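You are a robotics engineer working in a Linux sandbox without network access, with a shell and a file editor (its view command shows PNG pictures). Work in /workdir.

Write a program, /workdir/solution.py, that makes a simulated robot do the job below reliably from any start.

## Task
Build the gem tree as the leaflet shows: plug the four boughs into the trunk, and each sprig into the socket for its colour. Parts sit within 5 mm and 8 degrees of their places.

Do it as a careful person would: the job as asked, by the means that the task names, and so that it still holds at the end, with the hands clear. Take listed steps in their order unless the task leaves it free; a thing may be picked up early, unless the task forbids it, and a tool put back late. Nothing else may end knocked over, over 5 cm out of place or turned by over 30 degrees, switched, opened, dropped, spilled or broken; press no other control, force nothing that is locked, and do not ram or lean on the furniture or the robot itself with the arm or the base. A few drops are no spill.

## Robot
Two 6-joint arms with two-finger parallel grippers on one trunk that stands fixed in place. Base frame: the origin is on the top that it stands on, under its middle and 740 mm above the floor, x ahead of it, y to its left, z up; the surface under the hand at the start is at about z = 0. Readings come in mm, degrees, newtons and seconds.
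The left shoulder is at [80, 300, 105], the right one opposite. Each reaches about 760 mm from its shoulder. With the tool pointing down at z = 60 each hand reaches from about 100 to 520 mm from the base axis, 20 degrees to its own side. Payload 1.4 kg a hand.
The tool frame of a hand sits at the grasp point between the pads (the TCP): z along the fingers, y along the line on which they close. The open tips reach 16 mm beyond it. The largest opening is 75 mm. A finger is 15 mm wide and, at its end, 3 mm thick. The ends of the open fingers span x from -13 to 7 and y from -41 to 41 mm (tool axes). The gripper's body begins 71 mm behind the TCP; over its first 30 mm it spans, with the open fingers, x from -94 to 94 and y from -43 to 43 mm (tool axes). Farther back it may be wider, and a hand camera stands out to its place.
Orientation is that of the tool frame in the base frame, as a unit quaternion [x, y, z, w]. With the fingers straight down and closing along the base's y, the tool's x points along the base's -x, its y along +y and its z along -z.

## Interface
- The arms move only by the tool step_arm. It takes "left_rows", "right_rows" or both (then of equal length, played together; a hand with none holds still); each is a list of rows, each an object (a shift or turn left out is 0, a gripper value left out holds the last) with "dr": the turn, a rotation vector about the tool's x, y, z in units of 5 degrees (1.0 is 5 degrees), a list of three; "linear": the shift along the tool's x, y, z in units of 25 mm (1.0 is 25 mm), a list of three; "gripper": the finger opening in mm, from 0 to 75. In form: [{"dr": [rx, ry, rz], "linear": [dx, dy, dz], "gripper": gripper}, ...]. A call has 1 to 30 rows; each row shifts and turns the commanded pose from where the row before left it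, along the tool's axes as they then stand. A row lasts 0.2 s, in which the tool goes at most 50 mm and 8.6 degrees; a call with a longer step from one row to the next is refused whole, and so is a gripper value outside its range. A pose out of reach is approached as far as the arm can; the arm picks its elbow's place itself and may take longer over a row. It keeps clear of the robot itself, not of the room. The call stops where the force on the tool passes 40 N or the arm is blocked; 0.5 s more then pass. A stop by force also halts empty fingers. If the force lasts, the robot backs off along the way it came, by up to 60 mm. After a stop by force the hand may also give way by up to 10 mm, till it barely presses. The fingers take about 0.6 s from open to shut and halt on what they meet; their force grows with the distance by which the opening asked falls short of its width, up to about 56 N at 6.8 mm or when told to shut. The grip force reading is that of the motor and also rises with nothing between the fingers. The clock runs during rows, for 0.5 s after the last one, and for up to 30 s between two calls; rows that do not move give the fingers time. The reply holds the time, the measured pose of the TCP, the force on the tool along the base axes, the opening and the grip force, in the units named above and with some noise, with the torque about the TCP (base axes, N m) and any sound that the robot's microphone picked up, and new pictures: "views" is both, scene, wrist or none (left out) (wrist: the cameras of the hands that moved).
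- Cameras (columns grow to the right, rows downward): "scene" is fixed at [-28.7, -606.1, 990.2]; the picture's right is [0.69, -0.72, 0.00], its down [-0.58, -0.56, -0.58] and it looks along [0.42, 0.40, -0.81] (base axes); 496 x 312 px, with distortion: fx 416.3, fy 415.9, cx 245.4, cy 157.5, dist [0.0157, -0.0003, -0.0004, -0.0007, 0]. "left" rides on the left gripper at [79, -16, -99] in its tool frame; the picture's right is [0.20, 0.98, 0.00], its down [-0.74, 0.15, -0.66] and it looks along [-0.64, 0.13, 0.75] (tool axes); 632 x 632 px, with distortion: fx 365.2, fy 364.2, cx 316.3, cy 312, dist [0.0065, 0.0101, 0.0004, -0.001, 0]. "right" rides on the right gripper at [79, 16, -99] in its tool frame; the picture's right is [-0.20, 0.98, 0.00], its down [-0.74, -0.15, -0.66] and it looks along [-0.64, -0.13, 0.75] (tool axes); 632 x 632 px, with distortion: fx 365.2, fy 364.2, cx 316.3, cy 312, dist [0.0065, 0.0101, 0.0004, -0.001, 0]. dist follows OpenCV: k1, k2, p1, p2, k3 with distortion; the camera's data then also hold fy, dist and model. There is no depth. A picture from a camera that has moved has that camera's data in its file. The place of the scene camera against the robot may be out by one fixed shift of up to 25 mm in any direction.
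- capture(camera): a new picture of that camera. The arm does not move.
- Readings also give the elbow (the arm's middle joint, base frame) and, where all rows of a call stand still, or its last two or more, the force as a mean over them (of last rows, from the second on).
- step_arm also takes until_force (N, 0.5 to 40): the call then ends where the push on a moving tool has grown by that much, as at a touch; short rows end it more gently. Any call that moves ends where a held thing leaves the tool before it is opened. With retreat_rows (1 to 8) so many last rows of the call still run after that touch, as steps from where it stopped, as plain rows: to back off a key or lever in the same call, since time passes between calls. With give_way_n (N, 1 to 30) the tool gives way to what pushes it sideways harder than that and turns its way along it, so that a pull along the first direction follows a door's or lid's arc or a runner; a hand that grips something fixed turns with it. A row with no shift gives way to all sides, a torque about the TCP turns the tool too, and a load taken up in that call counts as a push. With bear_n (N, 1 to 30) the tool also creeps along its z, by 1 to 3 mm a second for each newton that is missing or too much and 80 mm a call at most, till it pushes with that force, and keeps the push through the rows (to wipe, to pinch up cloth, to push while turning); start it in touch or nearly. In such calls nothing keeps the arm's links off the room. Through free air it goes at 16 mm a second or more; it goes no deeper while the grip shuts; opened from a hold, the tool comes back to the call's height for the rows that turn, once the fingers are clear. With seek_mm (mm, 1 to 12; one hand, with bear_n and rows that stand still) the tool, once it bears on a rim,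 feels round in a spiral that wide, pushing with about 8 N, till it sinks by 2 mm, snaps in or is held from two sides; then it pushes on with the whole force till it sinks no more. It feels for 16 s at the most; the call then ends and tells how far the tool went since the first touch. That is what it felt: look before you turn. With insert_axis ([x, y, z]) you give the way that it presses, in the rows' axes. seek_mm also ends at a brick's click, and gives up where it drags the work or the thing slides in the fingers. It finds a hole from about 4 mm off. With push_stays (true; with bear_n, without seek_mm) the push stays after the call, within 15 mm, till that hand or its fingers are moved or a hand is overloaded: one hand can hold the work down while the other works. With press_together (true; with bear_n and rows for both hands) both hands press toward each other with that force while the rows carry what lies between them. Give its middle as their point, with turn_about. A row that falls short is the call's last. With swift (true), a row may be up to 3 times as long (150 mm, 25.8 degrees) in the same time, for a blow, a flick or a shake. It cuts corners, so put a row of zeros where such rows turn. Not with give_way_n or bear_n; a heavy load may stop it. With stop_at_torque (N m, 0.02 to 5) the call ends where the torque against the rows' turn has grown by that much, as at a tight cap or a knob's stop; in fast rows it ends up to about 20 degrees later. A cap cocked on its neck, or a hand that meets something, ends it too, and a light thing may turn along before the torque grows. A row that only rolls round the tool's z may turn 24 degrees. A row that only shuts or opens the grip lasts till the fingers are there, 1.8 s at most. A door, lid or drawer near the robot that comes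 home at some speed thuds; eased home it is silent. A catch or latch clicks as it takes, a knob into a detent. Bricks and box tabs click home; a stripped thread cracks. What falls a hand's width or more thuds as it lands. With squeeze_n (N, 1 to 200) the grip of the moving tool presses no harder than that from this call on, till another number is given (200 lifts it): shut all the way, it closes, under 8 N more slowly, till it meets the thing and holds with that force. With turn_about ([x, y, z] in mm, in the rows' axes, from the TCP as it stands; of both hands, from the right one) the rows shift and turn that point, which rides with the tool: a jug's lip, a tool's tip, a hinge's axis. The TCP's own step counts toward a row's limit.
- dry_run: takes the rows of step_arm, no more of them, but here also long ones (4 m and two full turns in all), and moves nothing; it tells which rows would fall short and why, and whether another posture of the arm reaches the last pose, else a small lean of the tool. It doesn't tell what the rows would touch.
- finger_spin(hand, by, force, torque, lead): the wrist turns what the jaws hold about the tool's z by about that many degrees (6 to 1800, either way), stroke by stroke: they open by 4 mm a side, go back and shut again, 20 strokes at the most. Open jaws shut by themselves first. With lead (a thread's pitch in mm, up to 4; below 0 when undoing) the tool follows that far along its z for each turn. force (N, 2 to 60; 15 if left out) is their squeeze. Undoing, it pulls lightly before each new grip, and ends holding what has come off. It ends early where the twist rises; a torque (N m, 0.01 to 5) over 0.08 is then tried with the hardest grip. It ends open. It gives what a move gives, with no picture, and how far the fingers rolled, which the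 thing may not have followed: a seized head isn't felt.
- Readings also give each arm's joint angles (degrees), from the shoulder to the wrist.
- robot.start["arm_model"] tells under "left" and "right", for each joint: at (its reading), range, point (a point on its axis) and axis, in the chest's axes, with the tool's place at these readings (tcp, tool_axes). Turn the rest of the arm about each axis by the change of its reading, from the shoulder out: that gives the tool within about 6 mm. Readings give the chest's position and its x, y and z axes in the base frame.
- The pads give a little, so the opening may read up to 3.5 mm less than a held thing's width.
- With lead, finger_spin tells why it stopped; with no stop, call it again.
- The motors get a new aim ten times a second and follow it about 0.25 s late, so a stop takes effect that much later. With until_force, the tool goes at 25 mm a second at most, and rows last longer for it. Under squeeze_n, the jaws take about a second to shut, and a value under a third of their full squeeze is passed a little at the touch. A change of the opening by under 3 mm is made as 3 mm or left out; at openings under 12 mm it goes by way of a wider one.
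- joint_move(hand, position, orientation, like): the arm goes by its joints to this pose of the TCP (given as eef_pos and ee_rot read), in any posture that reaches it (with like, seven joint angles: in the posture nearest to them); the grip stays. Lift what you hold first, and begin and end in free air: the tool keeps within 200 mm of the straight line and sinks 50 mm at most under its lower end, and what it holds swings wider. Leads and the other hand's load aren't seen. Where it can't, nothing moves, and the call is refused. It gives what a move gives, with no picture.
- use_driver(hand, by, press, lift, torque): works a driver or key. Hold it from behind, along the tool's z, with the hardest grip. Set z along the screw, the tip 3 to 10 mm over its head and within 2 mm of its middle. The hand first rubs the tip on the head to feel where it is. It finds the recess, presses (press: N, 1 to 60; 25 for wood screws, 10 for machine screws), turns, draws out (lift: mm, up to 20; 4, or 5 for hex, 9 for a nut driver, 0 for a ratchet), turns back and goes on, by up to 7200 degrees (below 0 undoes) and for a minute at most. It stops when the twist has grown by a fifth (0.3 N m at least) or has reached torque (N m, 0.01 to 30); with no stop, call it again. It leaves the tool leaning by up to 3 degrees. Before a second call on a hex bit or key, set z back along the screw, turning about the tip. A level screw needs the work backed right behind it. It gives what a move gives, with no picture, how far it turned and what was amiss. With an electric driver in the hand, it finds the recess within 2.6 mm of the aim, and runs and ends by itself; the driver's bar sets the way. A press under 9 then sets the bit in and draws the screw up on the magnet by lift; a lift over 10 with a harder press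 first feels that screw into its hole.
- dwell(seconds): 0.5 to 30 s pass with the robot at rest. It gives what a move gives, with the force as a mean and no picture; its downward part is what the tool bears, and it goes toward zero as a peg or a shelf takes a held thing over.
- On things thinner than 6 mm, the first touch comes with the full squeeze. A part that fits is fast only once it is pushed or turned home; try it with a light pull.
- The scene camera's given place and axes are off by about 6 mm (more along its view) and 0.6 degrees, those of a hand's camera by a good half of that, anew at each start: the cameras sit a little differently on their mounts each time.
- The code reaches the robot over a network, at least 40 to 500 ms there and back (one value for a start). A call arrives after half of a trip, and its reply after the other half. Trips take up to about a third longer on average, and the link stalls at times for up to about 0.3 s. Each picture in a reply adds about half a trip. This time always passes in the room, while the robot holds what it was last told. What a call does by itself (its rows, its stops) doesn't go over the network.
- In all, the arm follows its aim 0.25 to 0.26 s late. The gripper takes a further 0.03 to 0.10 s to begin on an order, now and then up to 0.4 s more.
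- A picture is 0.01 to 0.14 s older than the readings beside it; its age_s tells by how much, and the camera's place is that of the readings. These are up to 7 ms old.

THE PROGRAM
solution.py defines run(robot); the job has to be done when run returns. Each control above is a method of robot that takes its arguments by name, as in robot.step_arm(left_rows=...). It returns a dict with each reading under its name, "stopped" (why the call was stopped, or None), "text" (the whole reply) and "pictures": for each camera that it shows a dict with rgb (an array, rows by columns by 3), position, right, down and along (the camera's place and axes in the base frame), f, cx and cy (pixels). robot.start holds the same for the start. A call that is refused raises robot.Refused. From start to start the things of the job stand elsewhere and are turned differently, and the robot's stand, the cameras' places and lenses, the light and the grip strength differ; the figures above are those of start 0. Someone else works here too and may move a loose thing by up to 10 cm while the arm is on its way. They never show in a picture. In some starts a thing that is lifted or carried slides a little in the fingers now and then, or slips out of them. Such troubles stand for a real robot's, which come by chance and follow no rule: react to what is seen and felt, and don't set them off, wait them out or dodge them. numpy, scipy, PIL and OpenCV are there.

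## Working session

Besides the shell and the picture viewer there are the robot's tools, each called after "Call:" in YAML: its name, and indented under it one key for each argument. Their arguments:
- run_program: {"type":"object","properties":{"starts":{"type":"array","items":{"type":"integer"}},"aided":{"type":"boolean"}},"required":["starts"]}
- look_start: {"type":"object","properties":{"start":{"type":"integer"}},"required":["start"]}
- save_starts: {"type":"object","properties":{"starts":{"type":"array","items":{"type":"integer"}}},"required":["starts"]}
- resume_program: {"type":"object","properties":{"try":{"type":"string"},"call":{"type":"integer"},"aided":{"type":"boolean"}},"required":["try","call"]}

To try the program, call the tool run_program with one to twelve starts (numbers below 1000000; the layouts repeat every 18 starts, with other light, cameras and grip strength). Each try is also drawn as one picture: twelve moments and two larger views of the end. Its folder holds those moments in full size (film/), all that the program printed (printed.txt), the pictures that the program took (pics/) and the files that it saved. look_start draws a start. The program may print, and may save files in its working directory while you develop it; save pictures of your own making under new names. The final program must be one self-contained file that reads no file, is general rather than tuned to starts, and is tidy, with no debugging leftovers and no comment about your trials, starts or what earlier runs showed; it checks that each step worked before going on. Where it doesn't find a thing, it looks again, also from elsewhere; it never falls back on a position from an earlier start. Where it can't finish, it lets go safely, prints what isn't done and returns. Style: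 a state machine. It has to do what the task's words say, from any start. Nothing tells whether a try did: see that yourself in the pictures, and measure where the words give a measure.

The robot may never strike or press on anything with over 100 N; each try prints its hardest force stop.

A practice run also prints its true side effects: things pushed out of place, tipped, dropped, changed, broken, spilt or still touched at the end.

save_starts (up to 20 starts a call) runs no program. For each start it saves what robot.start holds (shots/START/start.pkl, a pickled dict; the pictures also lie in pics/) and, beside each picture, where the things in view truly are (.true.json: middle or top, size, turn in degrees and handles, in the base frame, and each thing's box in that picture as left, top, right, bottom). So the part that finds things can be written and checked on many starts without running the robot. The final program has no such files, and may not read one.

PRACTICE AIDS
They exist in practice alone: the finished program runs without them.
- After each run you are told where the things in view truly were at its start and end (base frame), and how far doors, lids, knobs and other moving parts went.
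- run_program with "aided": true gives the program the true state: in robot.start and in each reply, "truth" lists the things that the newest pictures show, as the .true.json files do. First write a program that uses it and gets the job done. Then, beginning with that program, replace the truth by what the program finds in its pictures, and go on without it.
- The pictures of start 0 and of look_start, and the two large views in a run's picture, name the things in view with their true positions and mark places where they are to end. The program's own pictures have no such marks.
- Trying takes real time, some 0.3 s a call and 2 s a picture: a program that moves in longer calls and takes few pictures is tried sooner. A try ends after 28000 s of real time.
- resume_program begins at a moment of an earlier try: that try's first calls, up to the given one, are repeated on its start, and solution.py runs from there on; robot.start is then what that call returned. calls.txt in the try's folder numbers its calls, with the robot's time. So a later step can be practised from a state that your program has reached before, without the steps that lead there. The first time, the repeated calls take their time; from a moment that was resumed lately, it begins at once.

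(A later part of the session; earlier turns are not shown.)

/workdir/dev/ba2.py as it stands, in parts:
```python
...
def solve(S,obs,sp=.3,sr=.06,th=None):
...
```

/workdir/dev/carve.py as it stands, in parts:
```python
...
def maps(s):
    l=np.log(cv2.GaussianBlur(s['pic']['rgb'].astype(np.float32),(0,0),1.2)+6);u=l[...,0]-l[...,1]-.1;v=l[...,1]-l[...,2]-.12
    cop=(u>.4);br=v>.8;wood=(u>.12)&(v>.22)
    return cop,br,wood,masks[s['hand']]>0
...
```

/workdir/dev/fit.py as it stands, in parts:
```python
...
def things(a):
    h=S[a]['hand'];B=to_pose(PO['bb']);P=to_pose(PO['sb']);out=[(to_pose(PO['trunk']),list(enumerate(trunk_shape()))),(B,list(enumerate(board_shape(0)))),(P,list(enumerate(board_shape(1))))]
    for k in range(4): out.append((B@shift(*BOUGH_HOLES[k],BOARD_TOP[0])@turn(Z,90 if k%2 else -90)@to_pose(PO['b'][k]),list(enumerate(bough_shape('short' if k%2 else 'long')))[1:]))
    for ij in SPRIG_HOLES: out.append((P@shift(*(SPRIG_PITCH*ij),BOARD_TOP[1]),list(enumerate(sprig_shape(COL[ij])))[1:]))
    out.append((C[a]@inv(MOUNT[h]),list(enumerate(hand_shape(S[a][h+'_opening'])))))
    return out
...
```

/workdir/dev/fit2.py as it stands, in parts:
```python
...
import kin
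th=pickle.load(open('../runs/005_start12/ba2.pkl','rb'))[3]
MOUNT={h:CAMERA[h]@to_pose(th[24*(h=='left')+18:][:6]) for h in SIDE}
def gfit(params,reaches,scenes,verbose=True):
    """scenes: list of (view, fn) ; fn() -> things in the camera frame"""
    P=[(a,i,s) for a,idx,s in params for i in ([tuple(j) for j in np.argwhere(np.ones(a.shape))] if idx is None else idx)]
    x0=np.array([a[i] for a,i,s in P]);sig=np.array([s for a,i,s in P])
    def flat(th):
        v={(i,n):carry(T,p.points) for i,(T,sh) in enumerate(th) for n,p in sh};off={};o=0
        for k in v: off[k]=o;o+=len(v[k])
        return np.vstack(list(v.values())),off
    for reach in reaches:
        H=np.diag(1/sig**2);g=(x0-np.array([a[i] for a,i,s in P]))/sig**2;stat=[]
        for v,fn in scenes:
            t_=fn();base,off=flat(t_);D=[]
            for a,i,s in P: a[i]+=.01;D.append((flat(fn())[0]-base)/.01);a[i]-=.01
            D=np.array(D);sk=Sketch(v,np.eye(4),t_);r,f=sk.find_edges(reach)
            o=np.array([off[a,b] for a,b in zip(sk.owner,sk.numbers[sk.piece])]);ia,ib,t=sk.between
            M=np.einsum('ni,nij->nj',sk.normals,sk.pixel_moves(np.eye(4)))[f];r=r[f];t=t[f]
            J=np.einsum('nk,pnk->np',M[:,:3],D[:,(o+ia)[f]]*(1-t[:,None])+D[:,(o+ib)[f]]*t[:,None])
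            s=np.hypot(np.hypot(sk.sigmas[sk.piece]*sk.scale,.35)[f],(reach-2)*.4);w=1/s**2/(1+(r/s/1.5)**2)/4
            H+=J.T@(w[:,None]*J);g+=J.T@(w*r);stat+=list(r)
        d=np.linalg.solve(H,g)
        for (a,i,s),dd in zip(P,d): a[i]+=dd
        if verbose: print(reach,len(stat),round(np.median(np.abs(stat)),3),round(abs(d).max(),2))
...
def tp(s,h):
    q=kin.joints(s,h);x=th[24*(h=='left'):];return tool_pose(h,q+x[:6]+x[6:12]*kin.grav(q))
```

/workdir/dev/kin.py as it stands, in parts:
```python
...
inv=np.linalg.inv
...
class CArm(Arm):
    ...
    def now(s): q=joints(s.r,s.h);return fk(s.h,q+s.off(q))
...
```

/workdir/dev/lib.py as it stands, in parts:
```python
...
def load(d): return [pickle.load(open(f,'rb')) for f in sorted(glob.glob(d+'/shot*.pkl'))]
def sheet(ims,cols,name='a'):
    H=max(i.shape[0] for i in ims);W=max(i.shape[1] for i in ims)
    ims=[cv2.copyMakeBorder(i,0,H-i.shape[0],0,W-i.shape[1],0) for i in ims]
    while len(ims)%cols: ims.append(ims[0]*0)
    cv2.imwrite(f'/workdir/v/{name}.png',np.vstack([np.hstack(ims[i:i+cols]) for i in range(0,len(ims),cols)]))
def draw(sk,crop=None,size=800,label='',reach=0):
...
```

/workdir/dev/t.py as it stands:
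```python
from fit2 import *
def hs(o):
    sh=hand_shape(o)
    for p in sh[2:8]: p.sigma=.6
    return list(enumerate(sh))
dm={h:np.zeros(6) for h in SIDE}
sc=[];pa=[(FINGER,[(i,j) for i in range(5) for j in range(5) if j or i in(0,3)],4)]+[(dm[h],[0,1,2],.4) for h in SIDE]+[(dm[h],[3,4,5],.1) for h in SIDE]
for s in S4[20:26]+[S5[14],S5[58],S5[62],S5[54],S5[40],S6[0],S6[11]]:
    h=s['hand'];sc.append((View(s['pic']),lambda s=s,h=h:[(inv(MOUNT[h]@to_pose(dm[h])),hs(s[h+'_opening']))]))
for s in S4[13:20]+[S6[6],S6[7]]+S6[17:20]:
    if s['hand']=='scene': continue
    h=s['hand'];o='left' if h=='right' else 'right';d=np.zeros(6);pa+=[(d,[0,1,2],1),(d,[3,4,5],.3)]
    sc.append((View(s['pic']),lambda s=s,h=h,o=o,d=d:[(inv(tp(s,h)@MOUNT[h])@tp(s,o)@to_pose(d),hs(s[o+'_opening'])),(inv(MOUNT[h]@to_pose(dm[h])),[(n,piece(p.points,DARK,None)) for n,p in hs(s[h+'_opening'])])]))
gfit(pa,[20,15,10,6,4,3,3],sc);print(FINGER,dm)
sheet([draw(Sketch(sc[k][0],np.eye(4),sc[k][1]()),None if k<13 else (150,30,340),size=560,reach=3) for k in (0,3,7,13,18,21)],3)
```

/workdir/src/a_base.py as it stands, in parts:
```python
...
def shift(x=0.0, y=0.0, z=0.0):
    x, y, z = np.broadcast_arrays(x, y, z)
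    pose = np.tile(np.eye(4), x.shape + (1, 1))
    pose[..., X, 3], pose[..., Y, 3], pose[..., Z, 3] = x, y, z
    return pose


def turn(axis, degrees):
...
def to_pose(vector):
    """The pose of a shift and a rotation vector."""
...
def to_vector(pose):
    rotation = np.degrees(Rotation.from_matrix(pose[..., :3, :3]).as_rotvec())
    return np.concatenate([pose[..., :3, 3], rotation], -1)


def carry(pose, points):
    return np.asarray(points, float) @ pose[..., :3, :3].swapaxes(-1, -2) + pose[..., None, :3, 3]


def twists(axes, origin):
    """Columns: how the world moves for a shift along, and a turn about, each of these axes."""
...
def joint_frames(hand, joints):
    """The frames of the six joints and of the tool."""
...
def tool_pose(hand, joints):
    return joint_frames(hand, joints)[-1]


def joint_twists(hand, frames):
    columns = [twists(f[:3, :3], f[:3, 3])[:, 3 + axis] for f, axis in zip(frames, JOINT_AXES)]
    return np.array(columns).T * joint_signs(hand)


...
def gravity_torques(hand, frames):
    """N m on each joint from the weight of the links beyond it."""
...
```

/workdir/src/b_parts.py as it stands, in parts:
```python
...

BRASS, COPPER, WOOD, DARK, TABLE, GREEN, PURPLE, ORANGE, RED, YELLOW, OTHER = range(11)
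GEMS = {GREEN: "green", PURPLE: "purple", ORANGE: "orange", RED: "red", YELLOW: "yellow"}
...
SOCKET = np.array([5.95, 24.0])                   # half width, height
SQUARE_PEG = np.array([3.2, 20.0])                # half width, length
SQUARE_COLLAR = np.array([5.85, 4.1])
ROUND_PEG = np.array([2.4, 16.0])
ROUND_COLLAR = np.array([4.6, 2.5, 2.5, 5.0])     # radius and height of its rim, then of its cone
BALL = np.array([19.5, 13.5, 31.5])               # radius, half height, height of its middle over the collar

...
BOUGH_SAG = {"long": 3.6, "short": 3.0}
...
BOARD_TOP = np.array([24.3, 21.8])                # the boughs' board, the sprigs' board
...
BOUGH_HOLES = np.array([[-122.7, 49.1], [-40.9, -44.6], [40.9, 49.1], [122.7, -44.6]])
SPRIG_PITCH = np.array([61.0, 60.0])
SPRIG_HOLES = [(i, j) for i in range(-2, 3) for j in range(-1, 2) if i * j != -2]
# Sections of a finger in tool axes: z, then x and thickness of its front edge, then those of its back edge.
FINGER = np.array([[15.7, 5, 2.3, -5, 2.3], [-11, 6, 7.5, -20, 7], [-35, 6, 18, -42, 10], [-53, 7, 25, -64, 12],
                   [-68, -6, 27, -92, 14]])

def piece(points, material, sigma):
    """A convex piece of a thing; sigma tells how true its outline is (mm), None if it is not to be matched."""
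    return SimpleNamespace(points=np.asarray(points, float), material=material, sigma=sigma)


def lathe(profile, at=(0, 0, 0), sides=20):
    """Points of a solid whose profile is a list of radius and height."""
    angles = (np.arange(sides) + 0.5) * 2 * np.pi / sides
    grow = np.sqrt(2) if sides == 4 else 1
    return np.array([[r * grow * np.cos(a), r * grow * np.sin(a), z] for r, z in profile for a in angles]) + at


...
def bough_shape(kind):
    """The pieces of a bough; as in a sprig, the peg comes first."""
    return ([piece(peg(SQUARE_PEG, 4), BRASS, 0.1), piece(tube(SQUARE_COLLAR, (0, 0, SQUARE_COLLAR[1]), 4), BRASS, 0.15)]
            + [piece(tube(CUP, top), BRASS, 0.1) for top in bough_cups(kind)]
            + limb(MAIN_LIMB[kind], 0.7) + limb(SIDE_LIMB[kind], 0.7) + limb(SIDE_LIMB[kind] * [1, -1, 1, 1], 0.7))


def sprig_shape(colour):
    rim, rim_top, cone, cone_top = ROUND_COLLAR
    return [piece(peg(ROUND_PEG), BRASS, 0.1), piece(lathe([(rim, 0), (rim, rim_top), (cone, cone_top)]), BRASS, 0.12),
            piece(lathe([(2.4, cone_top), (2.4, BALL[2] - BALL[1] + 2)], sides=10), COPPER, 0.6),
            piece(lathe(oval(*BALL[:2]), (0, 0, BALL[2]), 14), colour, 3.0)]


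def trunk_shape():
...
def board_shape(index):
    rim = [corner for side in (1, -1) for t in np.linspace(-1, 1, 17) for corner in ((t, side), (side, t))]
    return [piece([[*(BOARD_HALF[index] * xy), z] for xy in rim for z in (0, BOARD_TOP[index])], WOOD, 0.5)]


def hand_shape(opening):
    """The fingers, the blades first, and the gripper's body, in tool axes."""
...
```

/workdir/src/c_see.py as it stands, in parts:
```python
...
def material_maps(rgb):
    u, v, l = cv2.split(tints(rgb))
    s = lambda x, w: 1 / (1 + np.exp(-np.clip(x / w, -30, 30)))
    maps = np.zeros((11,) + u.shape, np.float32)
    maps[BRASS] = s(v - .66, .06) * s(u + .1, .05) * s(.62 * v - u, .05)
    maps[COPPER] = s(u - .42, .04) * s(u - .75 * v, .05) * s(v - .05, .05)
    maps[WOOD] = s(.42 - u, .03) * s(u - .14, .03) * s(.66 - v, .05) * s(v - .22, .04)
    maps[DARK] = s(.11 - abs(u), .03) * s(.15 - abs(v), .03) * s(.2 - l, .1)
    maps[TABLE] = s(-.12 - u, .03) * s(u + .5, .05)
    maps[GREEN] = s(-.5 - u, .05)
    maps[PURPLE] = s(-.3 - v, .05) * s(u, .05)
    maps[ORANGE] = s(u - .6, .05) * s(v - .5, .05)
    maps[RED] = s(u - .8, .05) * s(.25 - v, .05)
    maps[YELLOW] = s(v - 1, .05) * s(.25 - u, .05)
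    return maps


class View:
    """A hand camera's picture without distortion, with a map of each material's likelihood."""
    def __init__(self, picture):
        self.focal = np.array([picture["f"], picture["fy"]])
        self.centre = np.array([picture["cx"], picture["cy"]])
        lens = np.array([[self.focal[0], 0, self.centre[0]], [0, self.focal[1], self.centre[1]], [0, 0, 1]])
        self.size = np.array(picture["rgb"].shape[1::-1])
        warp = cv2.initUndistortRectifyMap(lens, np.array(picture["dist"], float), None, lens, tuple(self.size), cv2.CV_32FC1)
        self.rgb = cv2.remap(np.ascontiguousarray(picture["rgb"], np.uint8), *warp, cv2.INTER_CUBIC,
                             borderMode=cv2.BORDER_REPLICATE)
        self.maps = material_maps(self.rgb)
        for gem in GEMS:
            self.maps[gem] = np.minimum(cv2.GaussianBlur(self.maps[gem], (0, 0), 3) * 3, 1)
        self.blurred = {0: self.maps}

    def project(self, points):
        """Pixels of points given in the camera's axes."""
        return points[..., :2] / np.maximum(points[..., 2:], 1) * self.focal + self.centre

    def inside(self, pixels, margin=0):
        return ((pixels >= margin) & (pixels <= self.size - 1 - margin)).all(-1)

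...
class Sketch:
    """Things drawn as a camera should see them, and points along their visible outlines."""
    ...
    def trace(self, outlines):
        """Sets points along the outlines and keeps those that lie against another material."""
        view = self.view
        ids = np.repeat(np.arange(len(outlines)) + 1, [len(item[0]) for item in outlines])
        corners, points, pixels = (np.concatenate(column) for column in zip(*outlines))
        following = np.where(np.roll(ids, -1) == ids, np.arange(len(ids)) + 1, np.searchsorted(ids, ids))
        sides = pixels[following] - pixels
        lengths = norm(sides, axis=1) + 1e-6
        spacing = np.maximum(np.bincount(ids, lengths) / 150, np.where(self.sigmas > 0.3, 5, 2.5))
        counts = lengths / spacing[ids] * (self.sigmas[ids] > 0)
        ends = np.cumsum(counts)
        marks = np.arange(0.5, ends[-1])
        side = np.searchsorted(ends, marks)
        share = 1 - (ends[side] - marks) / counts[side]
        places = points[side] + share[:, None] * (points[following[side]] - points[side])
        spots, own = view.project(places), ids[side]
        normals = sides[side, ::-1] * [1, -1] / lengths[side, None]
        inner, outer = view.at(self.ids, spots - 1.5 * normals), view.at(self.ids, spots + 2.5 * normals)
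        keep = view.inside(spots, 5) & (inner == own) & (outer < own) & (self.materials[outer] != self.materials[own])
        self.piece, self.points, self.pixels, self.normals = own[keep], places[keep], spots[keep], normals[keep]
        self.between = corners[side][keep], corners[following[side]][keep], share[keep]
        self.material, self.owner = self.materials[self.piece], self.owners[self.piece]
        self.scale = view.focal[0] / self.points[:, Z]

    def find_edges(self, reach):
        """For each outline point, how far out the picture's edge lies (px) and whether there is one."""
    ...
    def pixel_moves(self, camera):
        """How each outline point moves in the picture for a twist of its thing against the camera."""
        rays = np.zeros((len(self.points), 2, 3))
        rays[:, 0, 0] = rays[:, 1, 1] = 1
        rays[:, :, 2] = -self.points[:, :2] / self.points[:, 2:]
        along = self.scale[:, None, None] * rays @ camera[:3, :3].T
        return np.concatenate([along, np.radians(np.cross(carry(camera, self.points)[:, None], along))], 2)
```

```bash
cd /workdir/dev; python3 - <<'E'
s=open('../src/c_see.py').read()
s=s.replace("        view = self.view\n        steps =","        if not len(self.pixels):\n            return np.zeros(0), np.zeros(0, bool)\n        view = self.view\n        steps =")
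open('../src/c_see.py','w').write(s)
E
sed -i "s/r,f=sk.find_edges(reach)$/r,f=sk.find_edges(reach)\n            if not len(r): continue/" fit2.py; python3 t.py
```

```text
20 3844 2.373 5.93
15 3845 0.842 3.35
10 3821 0.708 2.96
6 3715 0.644 1.67
4 3601 0.549 1.19
3 3468 0.499 0.87
3 3456 0.471 0.99
[[ 14.17   6.06   2.53  -5.65  -0.14]
 [-11.     6.4    6.71 -26.82   8.3 ]
 [-35.     6.25  16.27 -41.25  19.47]
 [-50.91   5.88  23.49 -78.24  21.62]
 [-68.    -0.81  29.38 -96.03  18.25]] {'right': array([ 0.01, -0.15,  0.01,  0.07,  0.08,  0.13]), 'left': array([ 0.19, -0.15, -0.09,  0.05,  0.03,  0.1 ])}
```

View /workdir/v/a.png

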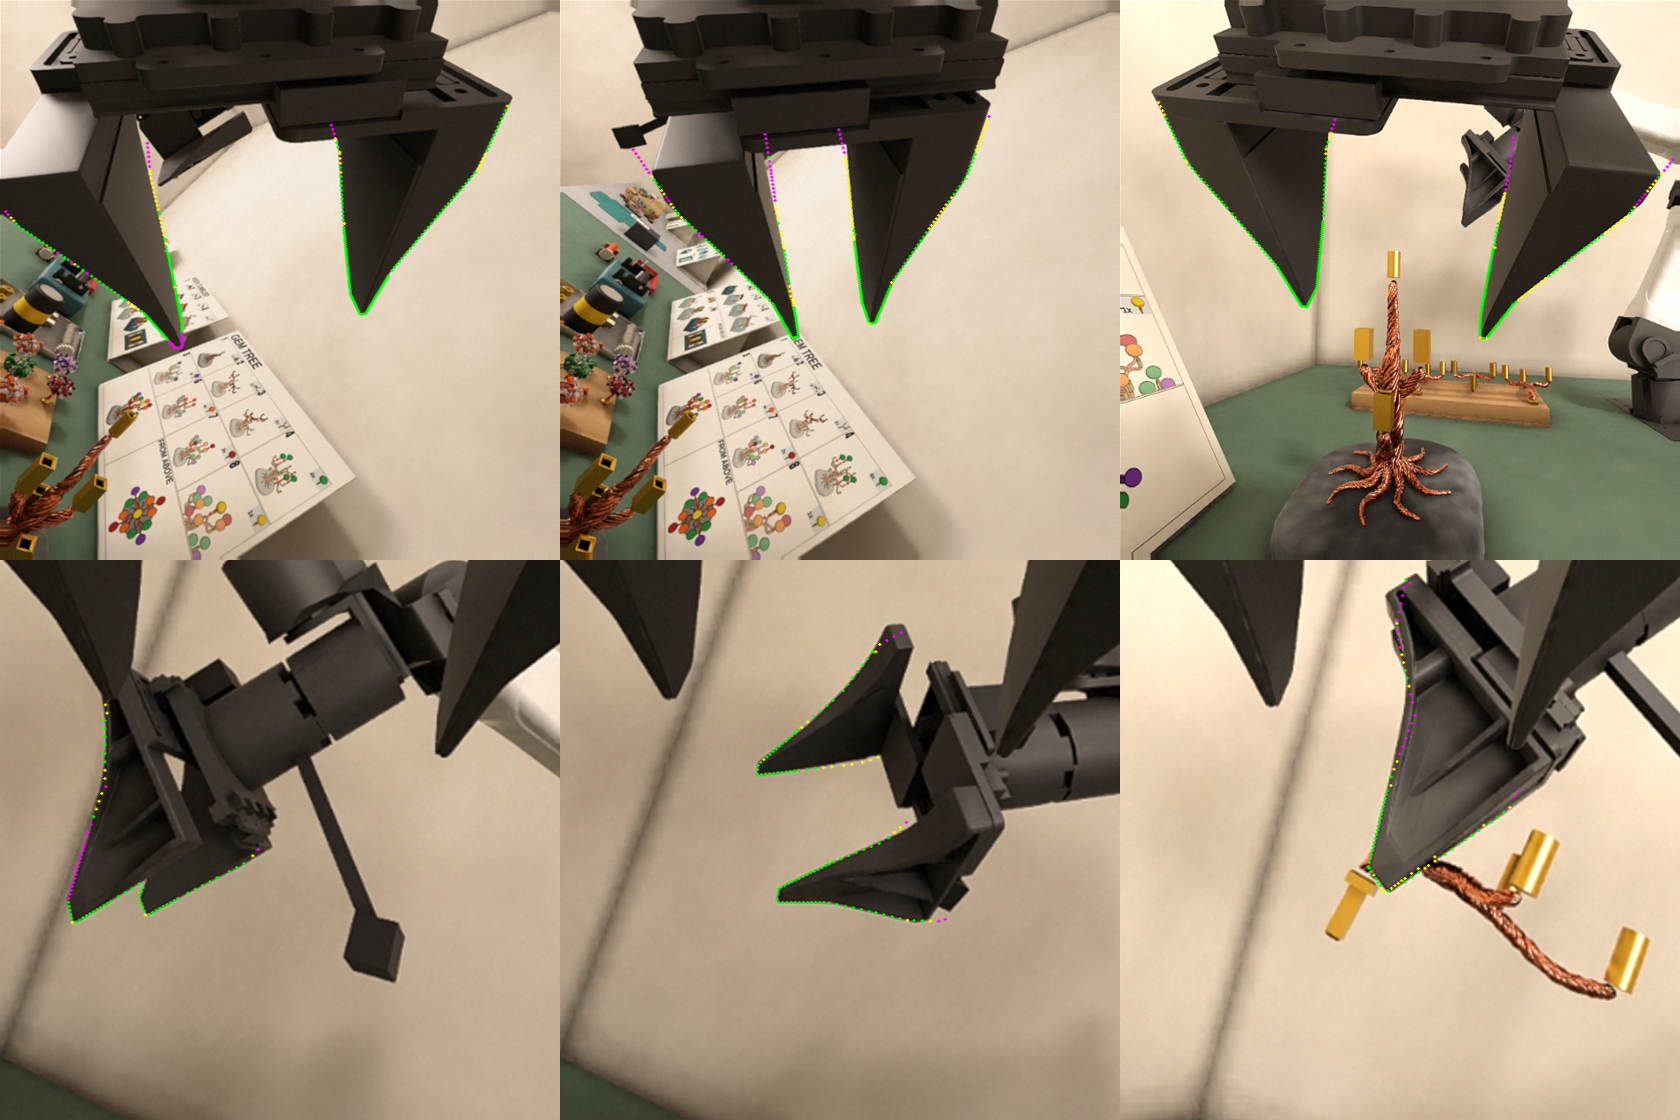

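```bash
cd /workdir/dev; python3 - <<'E'
s=open('../src/b_parts.py').read()
a=s.index('FINGER = np');b=s.index('def piece(')
s=s[:a]+'''FINGER = np.array([[14.2, 6.05, 2.5, -5.65, 0.2], [-11, 6.4, 6.7, -26.8, 8.3], [-35, 6.25, 16.3, -43, 19],
                   [-51, 5.9, 23.5, -77, 21.6], [-68, -0.8, 29.4, -96, 18]])


'''+s[b:]
open('../src/b_parts.py','w').write(s)
E
cat > t.py <<'E'
from fit2 import *
hs=lambda o:[(n,piece(p.points,DARK,None)) for n,p in enumerate(hand_shape(o))]
bb=to_pose([354.96,-288.64,-0.5,-0.05,1.36,-2.96]);sb=to_pose([279.12,256.54,0.29,-0.13,1.43,3.24])
Hb=inv(tp(S6[13],'right'))@bb@shift(*BOUGH_HOLES[2],BOARD_TOP[0])@turn(Z,-90)@turn(Y,3.6)
Hs=inv(tp(S6[2],'left'))@sb@shift(61,0,BOARD_TOP[1])
db=np.zeros(6);ds=np.zeros(6)
pa=[(db,None,2),(ds,[0,1,2,3,4],2),(SQUARE_PEG,None,2),(ROUND_PEG,None,2),(SQUARE_COLLAR,None,.3),(ROUND_COLLAR,None,.5),(BALL,None,1)];sc=[]
for ids,o,H,d,shp in (([14,15,16,17,18,19],'right',Hb,db,lambda:bough_shape('long')),([3,4,5,6,7,8],'left',Hs,ds,lambda:sprig_shape(GREEN))):
  for k in ids:
    s=S6[k];h=s['hand'];e=np.zeros(6)
    if h!=o: pa+=[(e,[0,1,2],2),(e,[3,4,5],.5)]
    sc.append((View(s['pic']),lambda s=s,h=h,o=o,e=e,H=H,d=d,shp=shp:[(inv(tp(s,h)@MOUNT[h])@tp(s,o)@to_pose(e)@H@to_pose(d),list(enumerate(shp()))),(inv(tp(s,h)@MOUNT[h])@tp(s,o)@to_pose(e),hs(s[o+'_opening']))]))
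gfit(pa,[15,10,8,6,4,3,3],sc);print(db,ds,SQUARE_PEG,ROUND_PEG,SQUARE_COLLAR,ROUND_COLLAR,BALL,'\n',to_vector(Hb@to_pose(db)),carry(Hs@to_pose(ds),[[0,0,31.5]]))
def crop(k,w):
    v,fn=sc[k];c=v.project(fn()[0][0][:3,3]);return draw(Sketch(v,np.eye(4),fn()),(c[0]-w/2,c[1]-w/2+10,w),size=470,reach=3)
sheet([crop(0,150),crop(1,300),crop(3,90),crop(4,180),crop(6,150),crop(8,150),crop(9,80),crop(10,80)],4)
E
python3 t.py
```

```text
15 2581 2.734 1.73
10 2576 1.061 0.69
8 2533 0.899 0.31
6 2486 0.824 1.1
4 2332 0.7 1.03
3 2228 0.611 0.24
3 2221 0.589 0.09
[ 0.36  0.24 -1.37  2.13 -0.48  0.14] [-0.04 -0.11 -0.37  1.24 -0.03  0.  ] [ 3.31 19.06] [ 2.32 15.04] [5.77 4.28] [4.83 2.78 2.58 5.21] [19.5  13.17 31.75] 
 [  -0.7    -0.5    23.54 -174.74    0.16   42.03] [[-2.99 -0.45 -3.93]]
```

View /workdir/v/a.png

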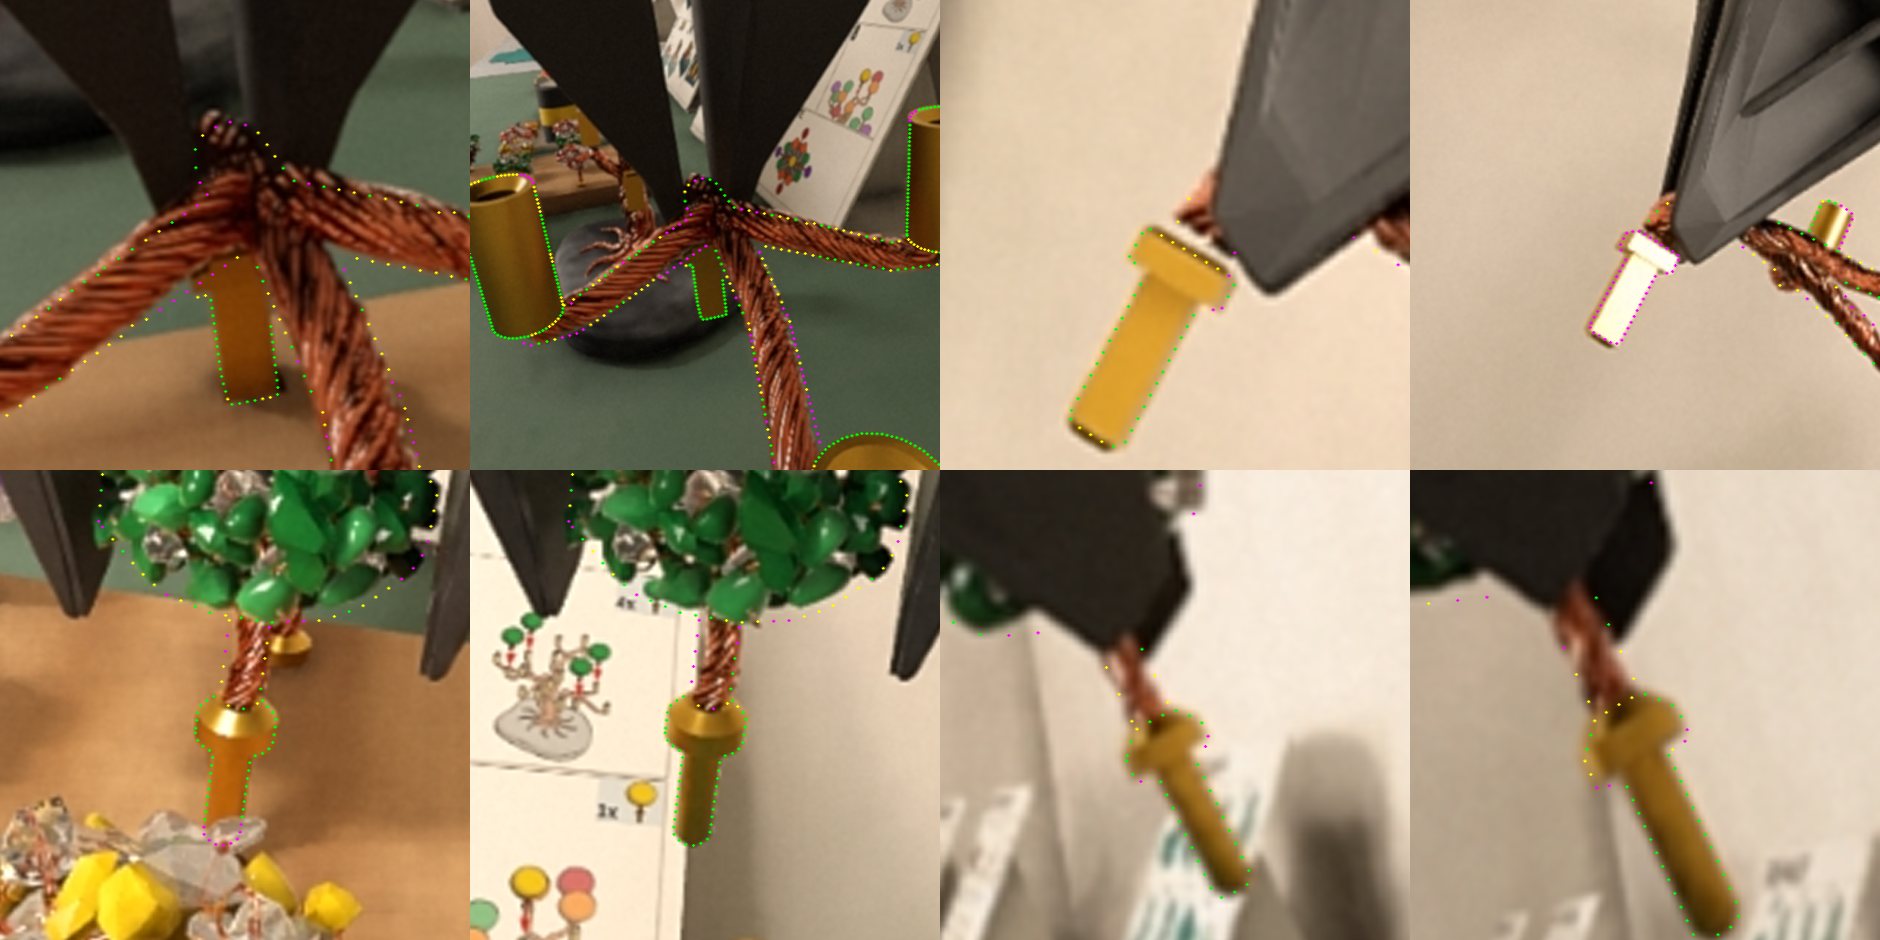

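```bash
cd /workdir/src; python3 - <<'E'
s=open('b_parts.py').read()
s=s.replace("SQUARE_PEG = np.array([3.2, 20.0])","SQUARE_PEG = np.array([3.3, 19.5])").replace("ROUND_PEG = np.array([2.4, 16.0])","ROUND_PEG = np.array([2.33, 15.2])")
s=s.replace("np.array([4.6, 2.5, 2.5, 5.0]) ","np.array([4.75, 2.7, 2.5, 5.1])").replace("np.array([5.85, 4.1])","np.array([5.8, 4.2]) ").replace("np.array([19.5, 13.5, 31.5])","np.array([19.5, 13.0, 32.0])")
s=s.replace("GREEN, PURPLE, ORANGE, RED, YELLOW, OTHER = range(11)","GREEN, PURPLE, ORANGE, RED, YELLOW, ANY_GEM, OTHER = range(12)")
s=s.replace("lathe([(2.4, cone_top), (2.4, BALL[2] - BALL[1] + 2)], sides=10), COPPER, 0.6)","lathe([(2.3, cone_top), (2.3, BALL[2] - BALL[1] + 2)], sides=10), COPPER, 1.0)")
open('b_parts.py','w').write(s)
s=open('c_see.py').read()
s=s.replace("np.zeros((11,) + u.shape","np.zeros((OTHER,) + u.shape")
s=s.replace("        self.blurred = {0: self.maps}","        self.maps[ANY_GEM] = self.maps[list(GEMS)].max(0)\n        self.blurred = {0: self.maps}")
open('c_see.py','w').write(s)
E
cat > d_world.py <<'E'


# ---------------------------------------------------------------- what is known, and how surely

class Belief:
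    """The state and covariance of one Kalman filter that all frames share."""

    def __init__(self):
        self.state, self.cov = np.zeros(0), np.zeros((0, 0))

    def add(self, sigmas):
        slot = slice(len(self.state), len(self.state) + len(sigmas))
        self.state, self.cov = np.pad(self.state, (0, len(sigmas))), np.pad(self.cov, (0, len(sigmas)))
        self.reset(slot, sigmas)
        return slot

    def reset(self, slot, sigmas):
        self.state[slot] = self.cov[slot] = self.cov[:, slot] = 0
        self.cov[slot, slot] = np.diag(np.square(sigmas))

    def save(self):
        return self.state.copy(), self.cov.copy()

    def restore(self, saved):
        self.state, self.cov = saved[0].copy(), saved[1].copy()

    def informed(self, cov, information):
        """The covariance after a measurement."""
        cov = np.linalg.solve(np.eye(len(cov)) + cov @ information, cov)
        return (cov + cov.T) / 2


class Frame:
    """An uncertain pose that rides on a parent frame."""

    def __init__(self, belief, parent=None, anchor=np.eye(4), sigmas=np.zeros(6)):
        self.belief, self.parent, self.anchor = belief, parent, anchor
        self.slot = belief.add(sigmas)

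    def base(self):
        return self.parent.pose() @ self.anchor if self.parent else self.anchor

    def pose(self):
        return self.base() @ to_pose(self.belief.state[self.slot])

    def own_moves(self):
        base = self.base()
        return twists(base[:3, :3], carry(base, [self.belief.state[self.slot][:3]])[0])

    def moves(self):
        """The frame's twist for a change of each number of the state."""
        moves = self.parent.moves() if self.parent else np.zeros((6, len(self.belief.state)))
        moves[:, self.slot] = self.own_moves()
        return moves

    def put(self, parent, anchor, sigmas):
        """Forgets the pose and starts anew."""
        self.parent, self.anchor = parent, anchor
        self.belief.reset(self.slot, sigmas)

    def attach(self, parent):
        """Lets the frame ride on another parent from where it is now."""
        belief, pose, relative = self.belief, self.pose(), self.moves() - parent.moves()
        self.parent, self.anchor = parent, inv(parent.pose()) @ pose
        belief.state[self.slot] = 0
        change = np.eye(len(belief.state))
        change[self.slot] = inv(self.own_moves()) @ relative
        belief.cov = change @ belief.cov @ change.T

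    def loosen(self, sigmas, about=None):
        """Allows for a shift and a turn in the axes of a pose, by default its own."""
        about = self.pose() if about is None else about
        spread = inv(self.own_moves()) @ twists(about[:3, :3], about[:3, 3]) * sigmas
        self.belief.cov[self.slot, self.slot] += spread @ spread.T

    def rides_on(self, other):
        return self is other or (self.parent is not None and self.parent.rides_on(other))


class Thing(Frame):
    """A frame with a shape.  Until it is found it has no parent."""

    def __init__(self, belief, name, shape, kind=None):
        super().__init__(belief)
        self.name, self.shape, self.kind = name, shape, kind
        self.plugged = False

    def drawn(self):
        return self.pose(), list(enumerate(self.shape))[self.plugged:]


class Hand(Thing):
    """The tool frame.  Each joint is truly off its reading by an offset, a give under gravity,
    a play that depends on the way it last turned, and a rest that drifts as the arm moves."""

    ERROR_GUESS = np.concatenate([np.zeros(6), [0, 0.05, 0.05, 0.3, 1, 0], [-0.15] + [-0.03] * 5, np.zeros(6)])
    DRIFT = np.array([0.07, 0.06, 0.07, 0.1, 0.1, 0.1])
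    ERROR_SIGMAS = np.concatenate([[1, 1.2, 1.2, 2, 2, 2], [0, 0.08, 0.08, 0.4, 0.7, 0], [0.1] * 6, DRIFT])

    def __init__(self, belief, name):
        super().__init__(belief, name, [])
        self.errors = belief.add(self.ERROR_SIGMAS)
        self.camera = Frame(belief, self, CAMERA[name], [2.5, 2.5, 2.5, 0.5, 0.5, 0.5])
        self.reading = None

    def read(self, reading):
        """Takes joint angles, the ways that the joints last turned, and the opening."""
        if self.reading is not None:
            belief, drift = self.belief, slice(self.errors.stop - 6, self.errors.stop)
            kept = np.exp(-norm(reading.joints - self.reading.joints) / 25)
            belief.state[drift] *= kept
            belief.cov[drift] *= kept
            belief.cov[:, drift] *= kept
            belief.cov[drift, drift] += np.diag(self.DRIFT ** 2) * (1 - kept ** 2)
        self.reading, self.shape = reading, hand_shape(reading.opening)
        self.effects = self.error_effects(reading.joints, reading.ways)

    def error_effects(self, joints, ways):
        torques = gravity_torques(self.name, joint_frames(self.name, joints))
        return np.hstack([np.eye(6), np.diag(torques), np.diag(ways), np.eye(6)])

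    def joint_errors(self, effects):
        return effects @ (self.ERROR_GUESS + self.belief.state[self.errors])

    def joints(self):
        return self.reading.joints + self.joint_errors(self.effects)

    def pose(self):
        return tool_pose(self.name, self.joints())

    def moves(self):
        moves = np.zeros((6, len(self.belief.state)))
        moves[:, self.errors] = joint_twists(self.name, joint_frames(self.name, self.joints())) @ self.effects
        return moves


class Matcher:
    """Fits the belief to one picture."""

    def __init__(self, view, things):
        self.view, self.hand, self.belief = view, view.hand, view.hand.belief
        self.things = [thing for thing in things if thing.parent] + [view.hand]
        self.hand.read(view.reading)

    def draw(self):
        self.camera = self.hand.camera.pose()
        self.sketch = Sketch(self.view, self.camera, [thing.drawn() for thing in self.things])
        return self.sketch

    def chosen(self, things):
        """Which outline points belong to these things."""
        return np.isin(self.sketch.owner, [k for k, thing in enumerate(self.things) if thing in things])

    def family(self, head):
        return [thing for thing in self.things if thing is head or (thing.rides_on(head) and head is not self.hand)]

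    def relative_moves(self, thing):
        return thing.moves() - self.hand.camera.moves()

    def fit(self, things):
        """Updates the belief from the outlines of these things; tells how unlikely the change was."""
        belief, (start, cov) = self.belief, self.belief.save()
        self.draw()
        rough_cov = cov
        for thing in things:
            rough_cov = self.seek(thing, [other for other in self.family(thing) if other in things], rough_cov)
        for reach in (7, 4, 3):
            information, pull = self.edge_pull(things, reach)
            pull += information @ (belief.state - start)
            belief.cov = belief.informed(cov, information)
            belief.state = start + belief.cov @ pull
            self.draw()
        change = belief.state - start
        return np.sqrt(max(change @ (pull - information @ change), 0))

    def seek(self, thing, family, cov):
        """Where a thing's place in the picture is unsure, tries many poses on blurred maps and takes the best."""
        sketch, view = self.sketch, self.view
        mine = np.flatnonzero(self.chosen(family))
        if len(mine) < 25:
            return cov
        mine = RNG.permutation(mine)[:300]
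        pose = thing.pose()
        to_world = twists(pose[:3, :3], pose[:3, 3])
        moves = inv(to_world) @ self.relative_moves(thing)
        prior = moves @ cov @ moves.T + 1e-4 * np.eye(6)
        shifts = sketch.pixel_moves(self.camera)[mine] @ to_world
        gram = np.einsum("nij,nik->jk", shifts, shifts) / len(mine)
        spread = np.sqrt(np.trace(gram @ prior))
        if spread < 2 or (spread > 25 and len(mine) < 60):
            return cov
        to_camera = inv(self.camera) @ pose
        points, normals = carry(inv(to_camera), sketch.points[mine]), sketch.normals[mine]
        material, scale = sketch.material[mine], sketch.scale[mine]
        sigmas = sketch.sigmas[sketch.piece[mine]] * scale
        tries = RNG.multivariate_normal(np.zeros(6), prior * 1.5, int(np.clip(150 * spread, 600, 4000)))
        for blur in [b for b in (8, 8, 8, 4, 4, 2, 2) if b < spread]:
            pixels = view.project(carry(to_camera @ to_pose(tries), points))
            inset = np.where(material <= COPPER, np.minimum(blur, 3 * scale), blur)
            contrast = (view.material(material, pixels - inset[:, None] * normals, blur)
                        - view.material(material, pixels + 1.5 * blur * normals, blur)) * view.inside(pixels)
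            weights = np.where(material <= COPPER, 1.5, 1) / (1 + (sigmas / blur) ** 2 / 4)
            merit = contrast @ weights * min(0.5, 100 / weights.sum()) - 0.5 * np.sum(tries @ inv(prior) * tries, 1)
            best = tries[np.argsort(-merit)[:30]]
            jitter = RNG.multivariate_normal(np.zeros(6), inv(3 * inv(prior) + gram / (0.5 * blur) ** 2), 570)
            tries = np.vstack([best, np.tile(best, (19, 1)) + jitter])
        self.belief.state += cov @ moves.T @ inv(prior) @ best[0]
        self.draw()
        return self.belief.informed(cov, moves.T @ gram @ moves)

    def edge_pull(self, things, reach):
        """The information in the edges found near the outlines, and their pull on the state."""
        sketch, size = self.sketch, len(self.belief.state)
        offsets, found = sketch.find_edges(reach)
        found &= self.chosen(things)
        slopes = np.einsum("ni,nij->nj", sketch.normals, sketch.pixel_moves(self.camera))
        truth = sketch.sigmas[sketch.piece] * sketch.scale
        sigmas = np.sqrt(truth ** 2 + 0.5 ** 2 + (0.4 * (reach - 3)) ** 2)
        weights = 1 / (sigmas ** 2 + (offsets / 1.5) ** 2)
        rows = np.column_stack([slopes, offsets, sketch.normals, np.ones(len(offsets))])
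        sums = np.zeros((len(self.things), 7, 7))
        for number in np.unique(sketch.piece[found]):
            mine = found & (sketch.piece == number)
            gram = rows[mine].T @ (weights[mine, None] * rows[mine])
            shared = gram[7:, 7:] + np.eye(3) / (np.array([0.15, 0.15, 0.3]) ** 2 + truth[mine].mean() ** 2 / 2)
            sums[sketch.owners[number]] += gram[:7, :7] - gram[:7, 7:] @ np.linalg.solve(shared, gram[7:, :7])
        information, pull = np.zeros((size, size)), np.zeros(size)
        for thing, gram in zip(self.things, sums):
            if gram.any():
                moves = self.relative_moves(thing)
                information += moves.T @ gram[:6, :6] @ moves
                pull += moves.T @ gram[:6, 6]
        return information, pull

    def agreement(self):
        """For each thing: how much of it should show, and how much of that does."""
        sketch = self.sketch
        offsets, found = sketch.find_edges(4)
        truth = sketch.sigmas[sketch.piece]
        weights = np.where(truth < 0.6, 1, np.where(truth < 1.2, 0.5, 0)) * np.minimum(sketch.scale / 1.2, 1) ** 2
        hits = found & (abs(offsets) < 1.3 + 1.5 * truth * sketch.scale)
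        return {thing: np.array([weights @ (sketch.owner == k), weights @ (hits & (sketch.owner == k))])
                for k, thing in enumerate(self.things)}
E
cat > ../dev/t.py <<'E'
from lib import *
import kin
S=load('../runs/005_start12')
B=Belief();H={h:Hand(B,h) for h in SIDE};table=Frame(B,None,np.eye(4),[0,0,3,.1,.1,0])
trunk=Thing(B,'trunk',trunk_shape());bb=Thing(B,'bb',board_shape(0));sb=Thing(B,'sb',board_shape(1))
sg=[20,20,0,0,0,5]
trunk.put(table,shift(411,0)@turn(Z,-96),sg);bb.put(table,shift(379,-279)@turn(Z,2),sg);sb.put(table,shift(280,270)@turn(Z,7),sg)
T=[trunk,bb,sb]
for k in range(4):
    kind='short' if k%2 else 'long';t=Thing(B,kind+str(k),bough_shape(kind));t.put(bb,shift(*BOUGH_HOLES[k],BOARD_TOP[0])@turn(Z,90 if k%2 else -90)@turn(Y,BOUGH_SAG[kind]),[.3,.3,.2,.7,.5,1]);t.plugged=True;T.append(t)
for ij in SPRIG_HOLES:
    t=Thing(B,str(ij),sprig_shape(ANY_GEM));t.put(sb,shift(*(SPRIG_PITCH*ij),BOARD_TOP[1]),[.3,.3,.2,.7,.7,0]);t.plugged=True;T.append(t)
ims=[]
for a in [0,14,54,21,58,40,29,62,7,51,65,33,70,45]:
    s=S[a];h=s['hand'];t0=time.time();v=View(s['pic']);v.hand=H[h];q=kin.joints(s,h);v.reading=SimpleNamespace(joints=q,ways=np.tanh((q-kin.joints(S[a-1],h))/.5),opening=s[h+'_opening'])
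    m=Matcher(v,T);m.draw();roots=sorted(T[:3],key=lambda t:-m.chosen(m.family(t)).sum())
    z=m.fit([H[h]]+roots+T[3:]);ag=m.agreement()
    print(a,h[0],round(time.time()-t0,2),round(z,1),[(r.name,*[round(float(x),2) for x in (lambda u:(u[0]//1,u[1]/(u[0]+1e-9)))(sum(ag[t] for t in m.family(r)))]) for r in T[:3]+[H[h]]],trunk.pose()[:3,3])
    ims.append(draw(m.sketch,size=470,reach=3,label=str(a))[140:])
sheet(ims[:12],4)
for h in H: print((H[h].ERROR_GUESS+B.state[H[h].errors])[:18],B.state[H[h].camera.slot],np.sqrt(np.diag(B.cov))[H[h].camera.slot])
print([to_vector(t.pose()) for t in T[:3]])
E
cd ../dev; python3 t.py
```

```text
0 r 0.56 3.1 [('trunk', 0.0, 0.0), ('bb', 569.0, 0.93), ('sb', 0.0, 0.0), ('right', 129.0, 0.99)] [411.   0.  -0.]
14 r 0.48 2.5 [('trunk', 200.0, 0.83), ('bb', 0.0, 0.0), ('sb', 67.0, 0.81), ('right', 130.0, 0.93)] [395.69  17.65  -0.15]
54 l 0.52 2.8 [('trunk', 0.0, 0.0), ('bb', 29.0, 0.86), ('sb', 178.0, 0.94), ('left', 106.0, 0.84)] [395.57  13.83  -0.3 ]
21 r 0.2 2.9 [('trunk', 0.0, 0.0), ('bb', 313.0, 0.94), ('sb', 0.0, 0.0), ('right', 129.0, 0.98)] [393.96  12.79   0.09]
58 l 0.19 3.1 [('trunk', 183.0, 0.72), ('bb', 92.0, 0.68), ('sb', 0.0, 0.0), ('left', 129.0, 0.99)] [393.31  11.39   0.87]
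40 r 0.2 4.8 [('trunk', 192.0, 0.78), ('bb', 90.0, 0.95), ('sb', 1.0, 1.0), ('right', 131.0, 1.0)] [391.8    9.63   0.99]
29 r 0.13 3.1 [('trunk', 0.0, 0.0), ('bb', 641.0, 0.93), ('sb', 0.0, 0.0), ('right', 131.0, 0.83)] [391.66   9.9    0.72]
62 l 0.27 2.8 [('trunk', 65.0, 0.95), ('bb', 0.0, 0.0), ('sb', 145.0, 0.93), ('left', 128.0, 0.88)] [390.23  11.36   0.44]
7 r 0.14 3.5 [('trunk', 0.0, 0.0), ('bb', 510.0, 0.84), ('sb', 0.0, 0.0), ('right', 129.0, 0.98)] [390.    11.15  -0.34]
51 l 0.19 5.3 [('trunk', 206.0, 0.94), ('bb', 191.0, 0.91), ('sb', 0.0, 0.0), ('left', 127.0, 0.94)] [390.83  10.74  -0.41]
65 l 0.12 3.1 [('trunk', 215.0, 0.74), ('bb', 2.0, 1.0), ('sb', 12.0, 0.96), ('left', 127.0, 1.0)] [390.55  10.83   0.23]
33 r 0.14 2.4 [('trunk', 0.0, 0.0), ('bb', 653.0, 0.93), ('sb', 0.0, 0.0), ('right', 129.0, 0.77)] [390.32  10.75   0.27]
70 l 0.15 2.5 [('trunk', 0.0, 0.0), ('bb', 0.0, 0.0), ('sb', 188.0, 0.7), ('left', 128.0, 0.79)] [390.27  10.79  -0.2 ]
45 r 0.12 3.4 [('trunk', 0.0, 0.0), ('bb', 560.0, 0.9), ('sb', 0.0, 0.0), ('right', 130.0, 0.99)] [389.68  10.17  -0.28]
[-0.61 -0.43  0.48  1.89 -0.57 -1.02  0.    0.07  0.07  0.19  0.55  0.   -0.14 -0.04  0.02 -0.08  0.03 -0.05] [-2.16  1.19  0.54  0.06 -0.32  0.44] [0.2  0.18 0.16 0.07 0.08 0.05]
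[ 0.29  0.05 -0.16  1.66  0.12  2.77  0.    0.02  0.08  0.33  0.13  0.   -0.11  0.07  0.   -0.05 -0.02 -0.04] [-0.83 -1.61 -2.49  0.2  -0.74 -0.04] [0.27 0.24 0.19 0.09 0.1  0.06]
[array([389.68,  10.17,  -0.28,  -0.46,   0.39, -90.98]), array([ 357.8 , -290.09,    0.25,   -0.06,    0.54,   -2.84]), array([282.66, 257.43,   0.54,  -0.03,   0.54,   3.04])]/workdir/dev/t.py:21: RuntimeWarning: invalid value encountered in sqrt
  for h in H: print((H[h].ERROR_GUESS+B.state[H[h].errors])[:18],B.state[H[h].camera.slot],np.sqrt(np.diag(B.cov))[H[h].camera.slot])
```

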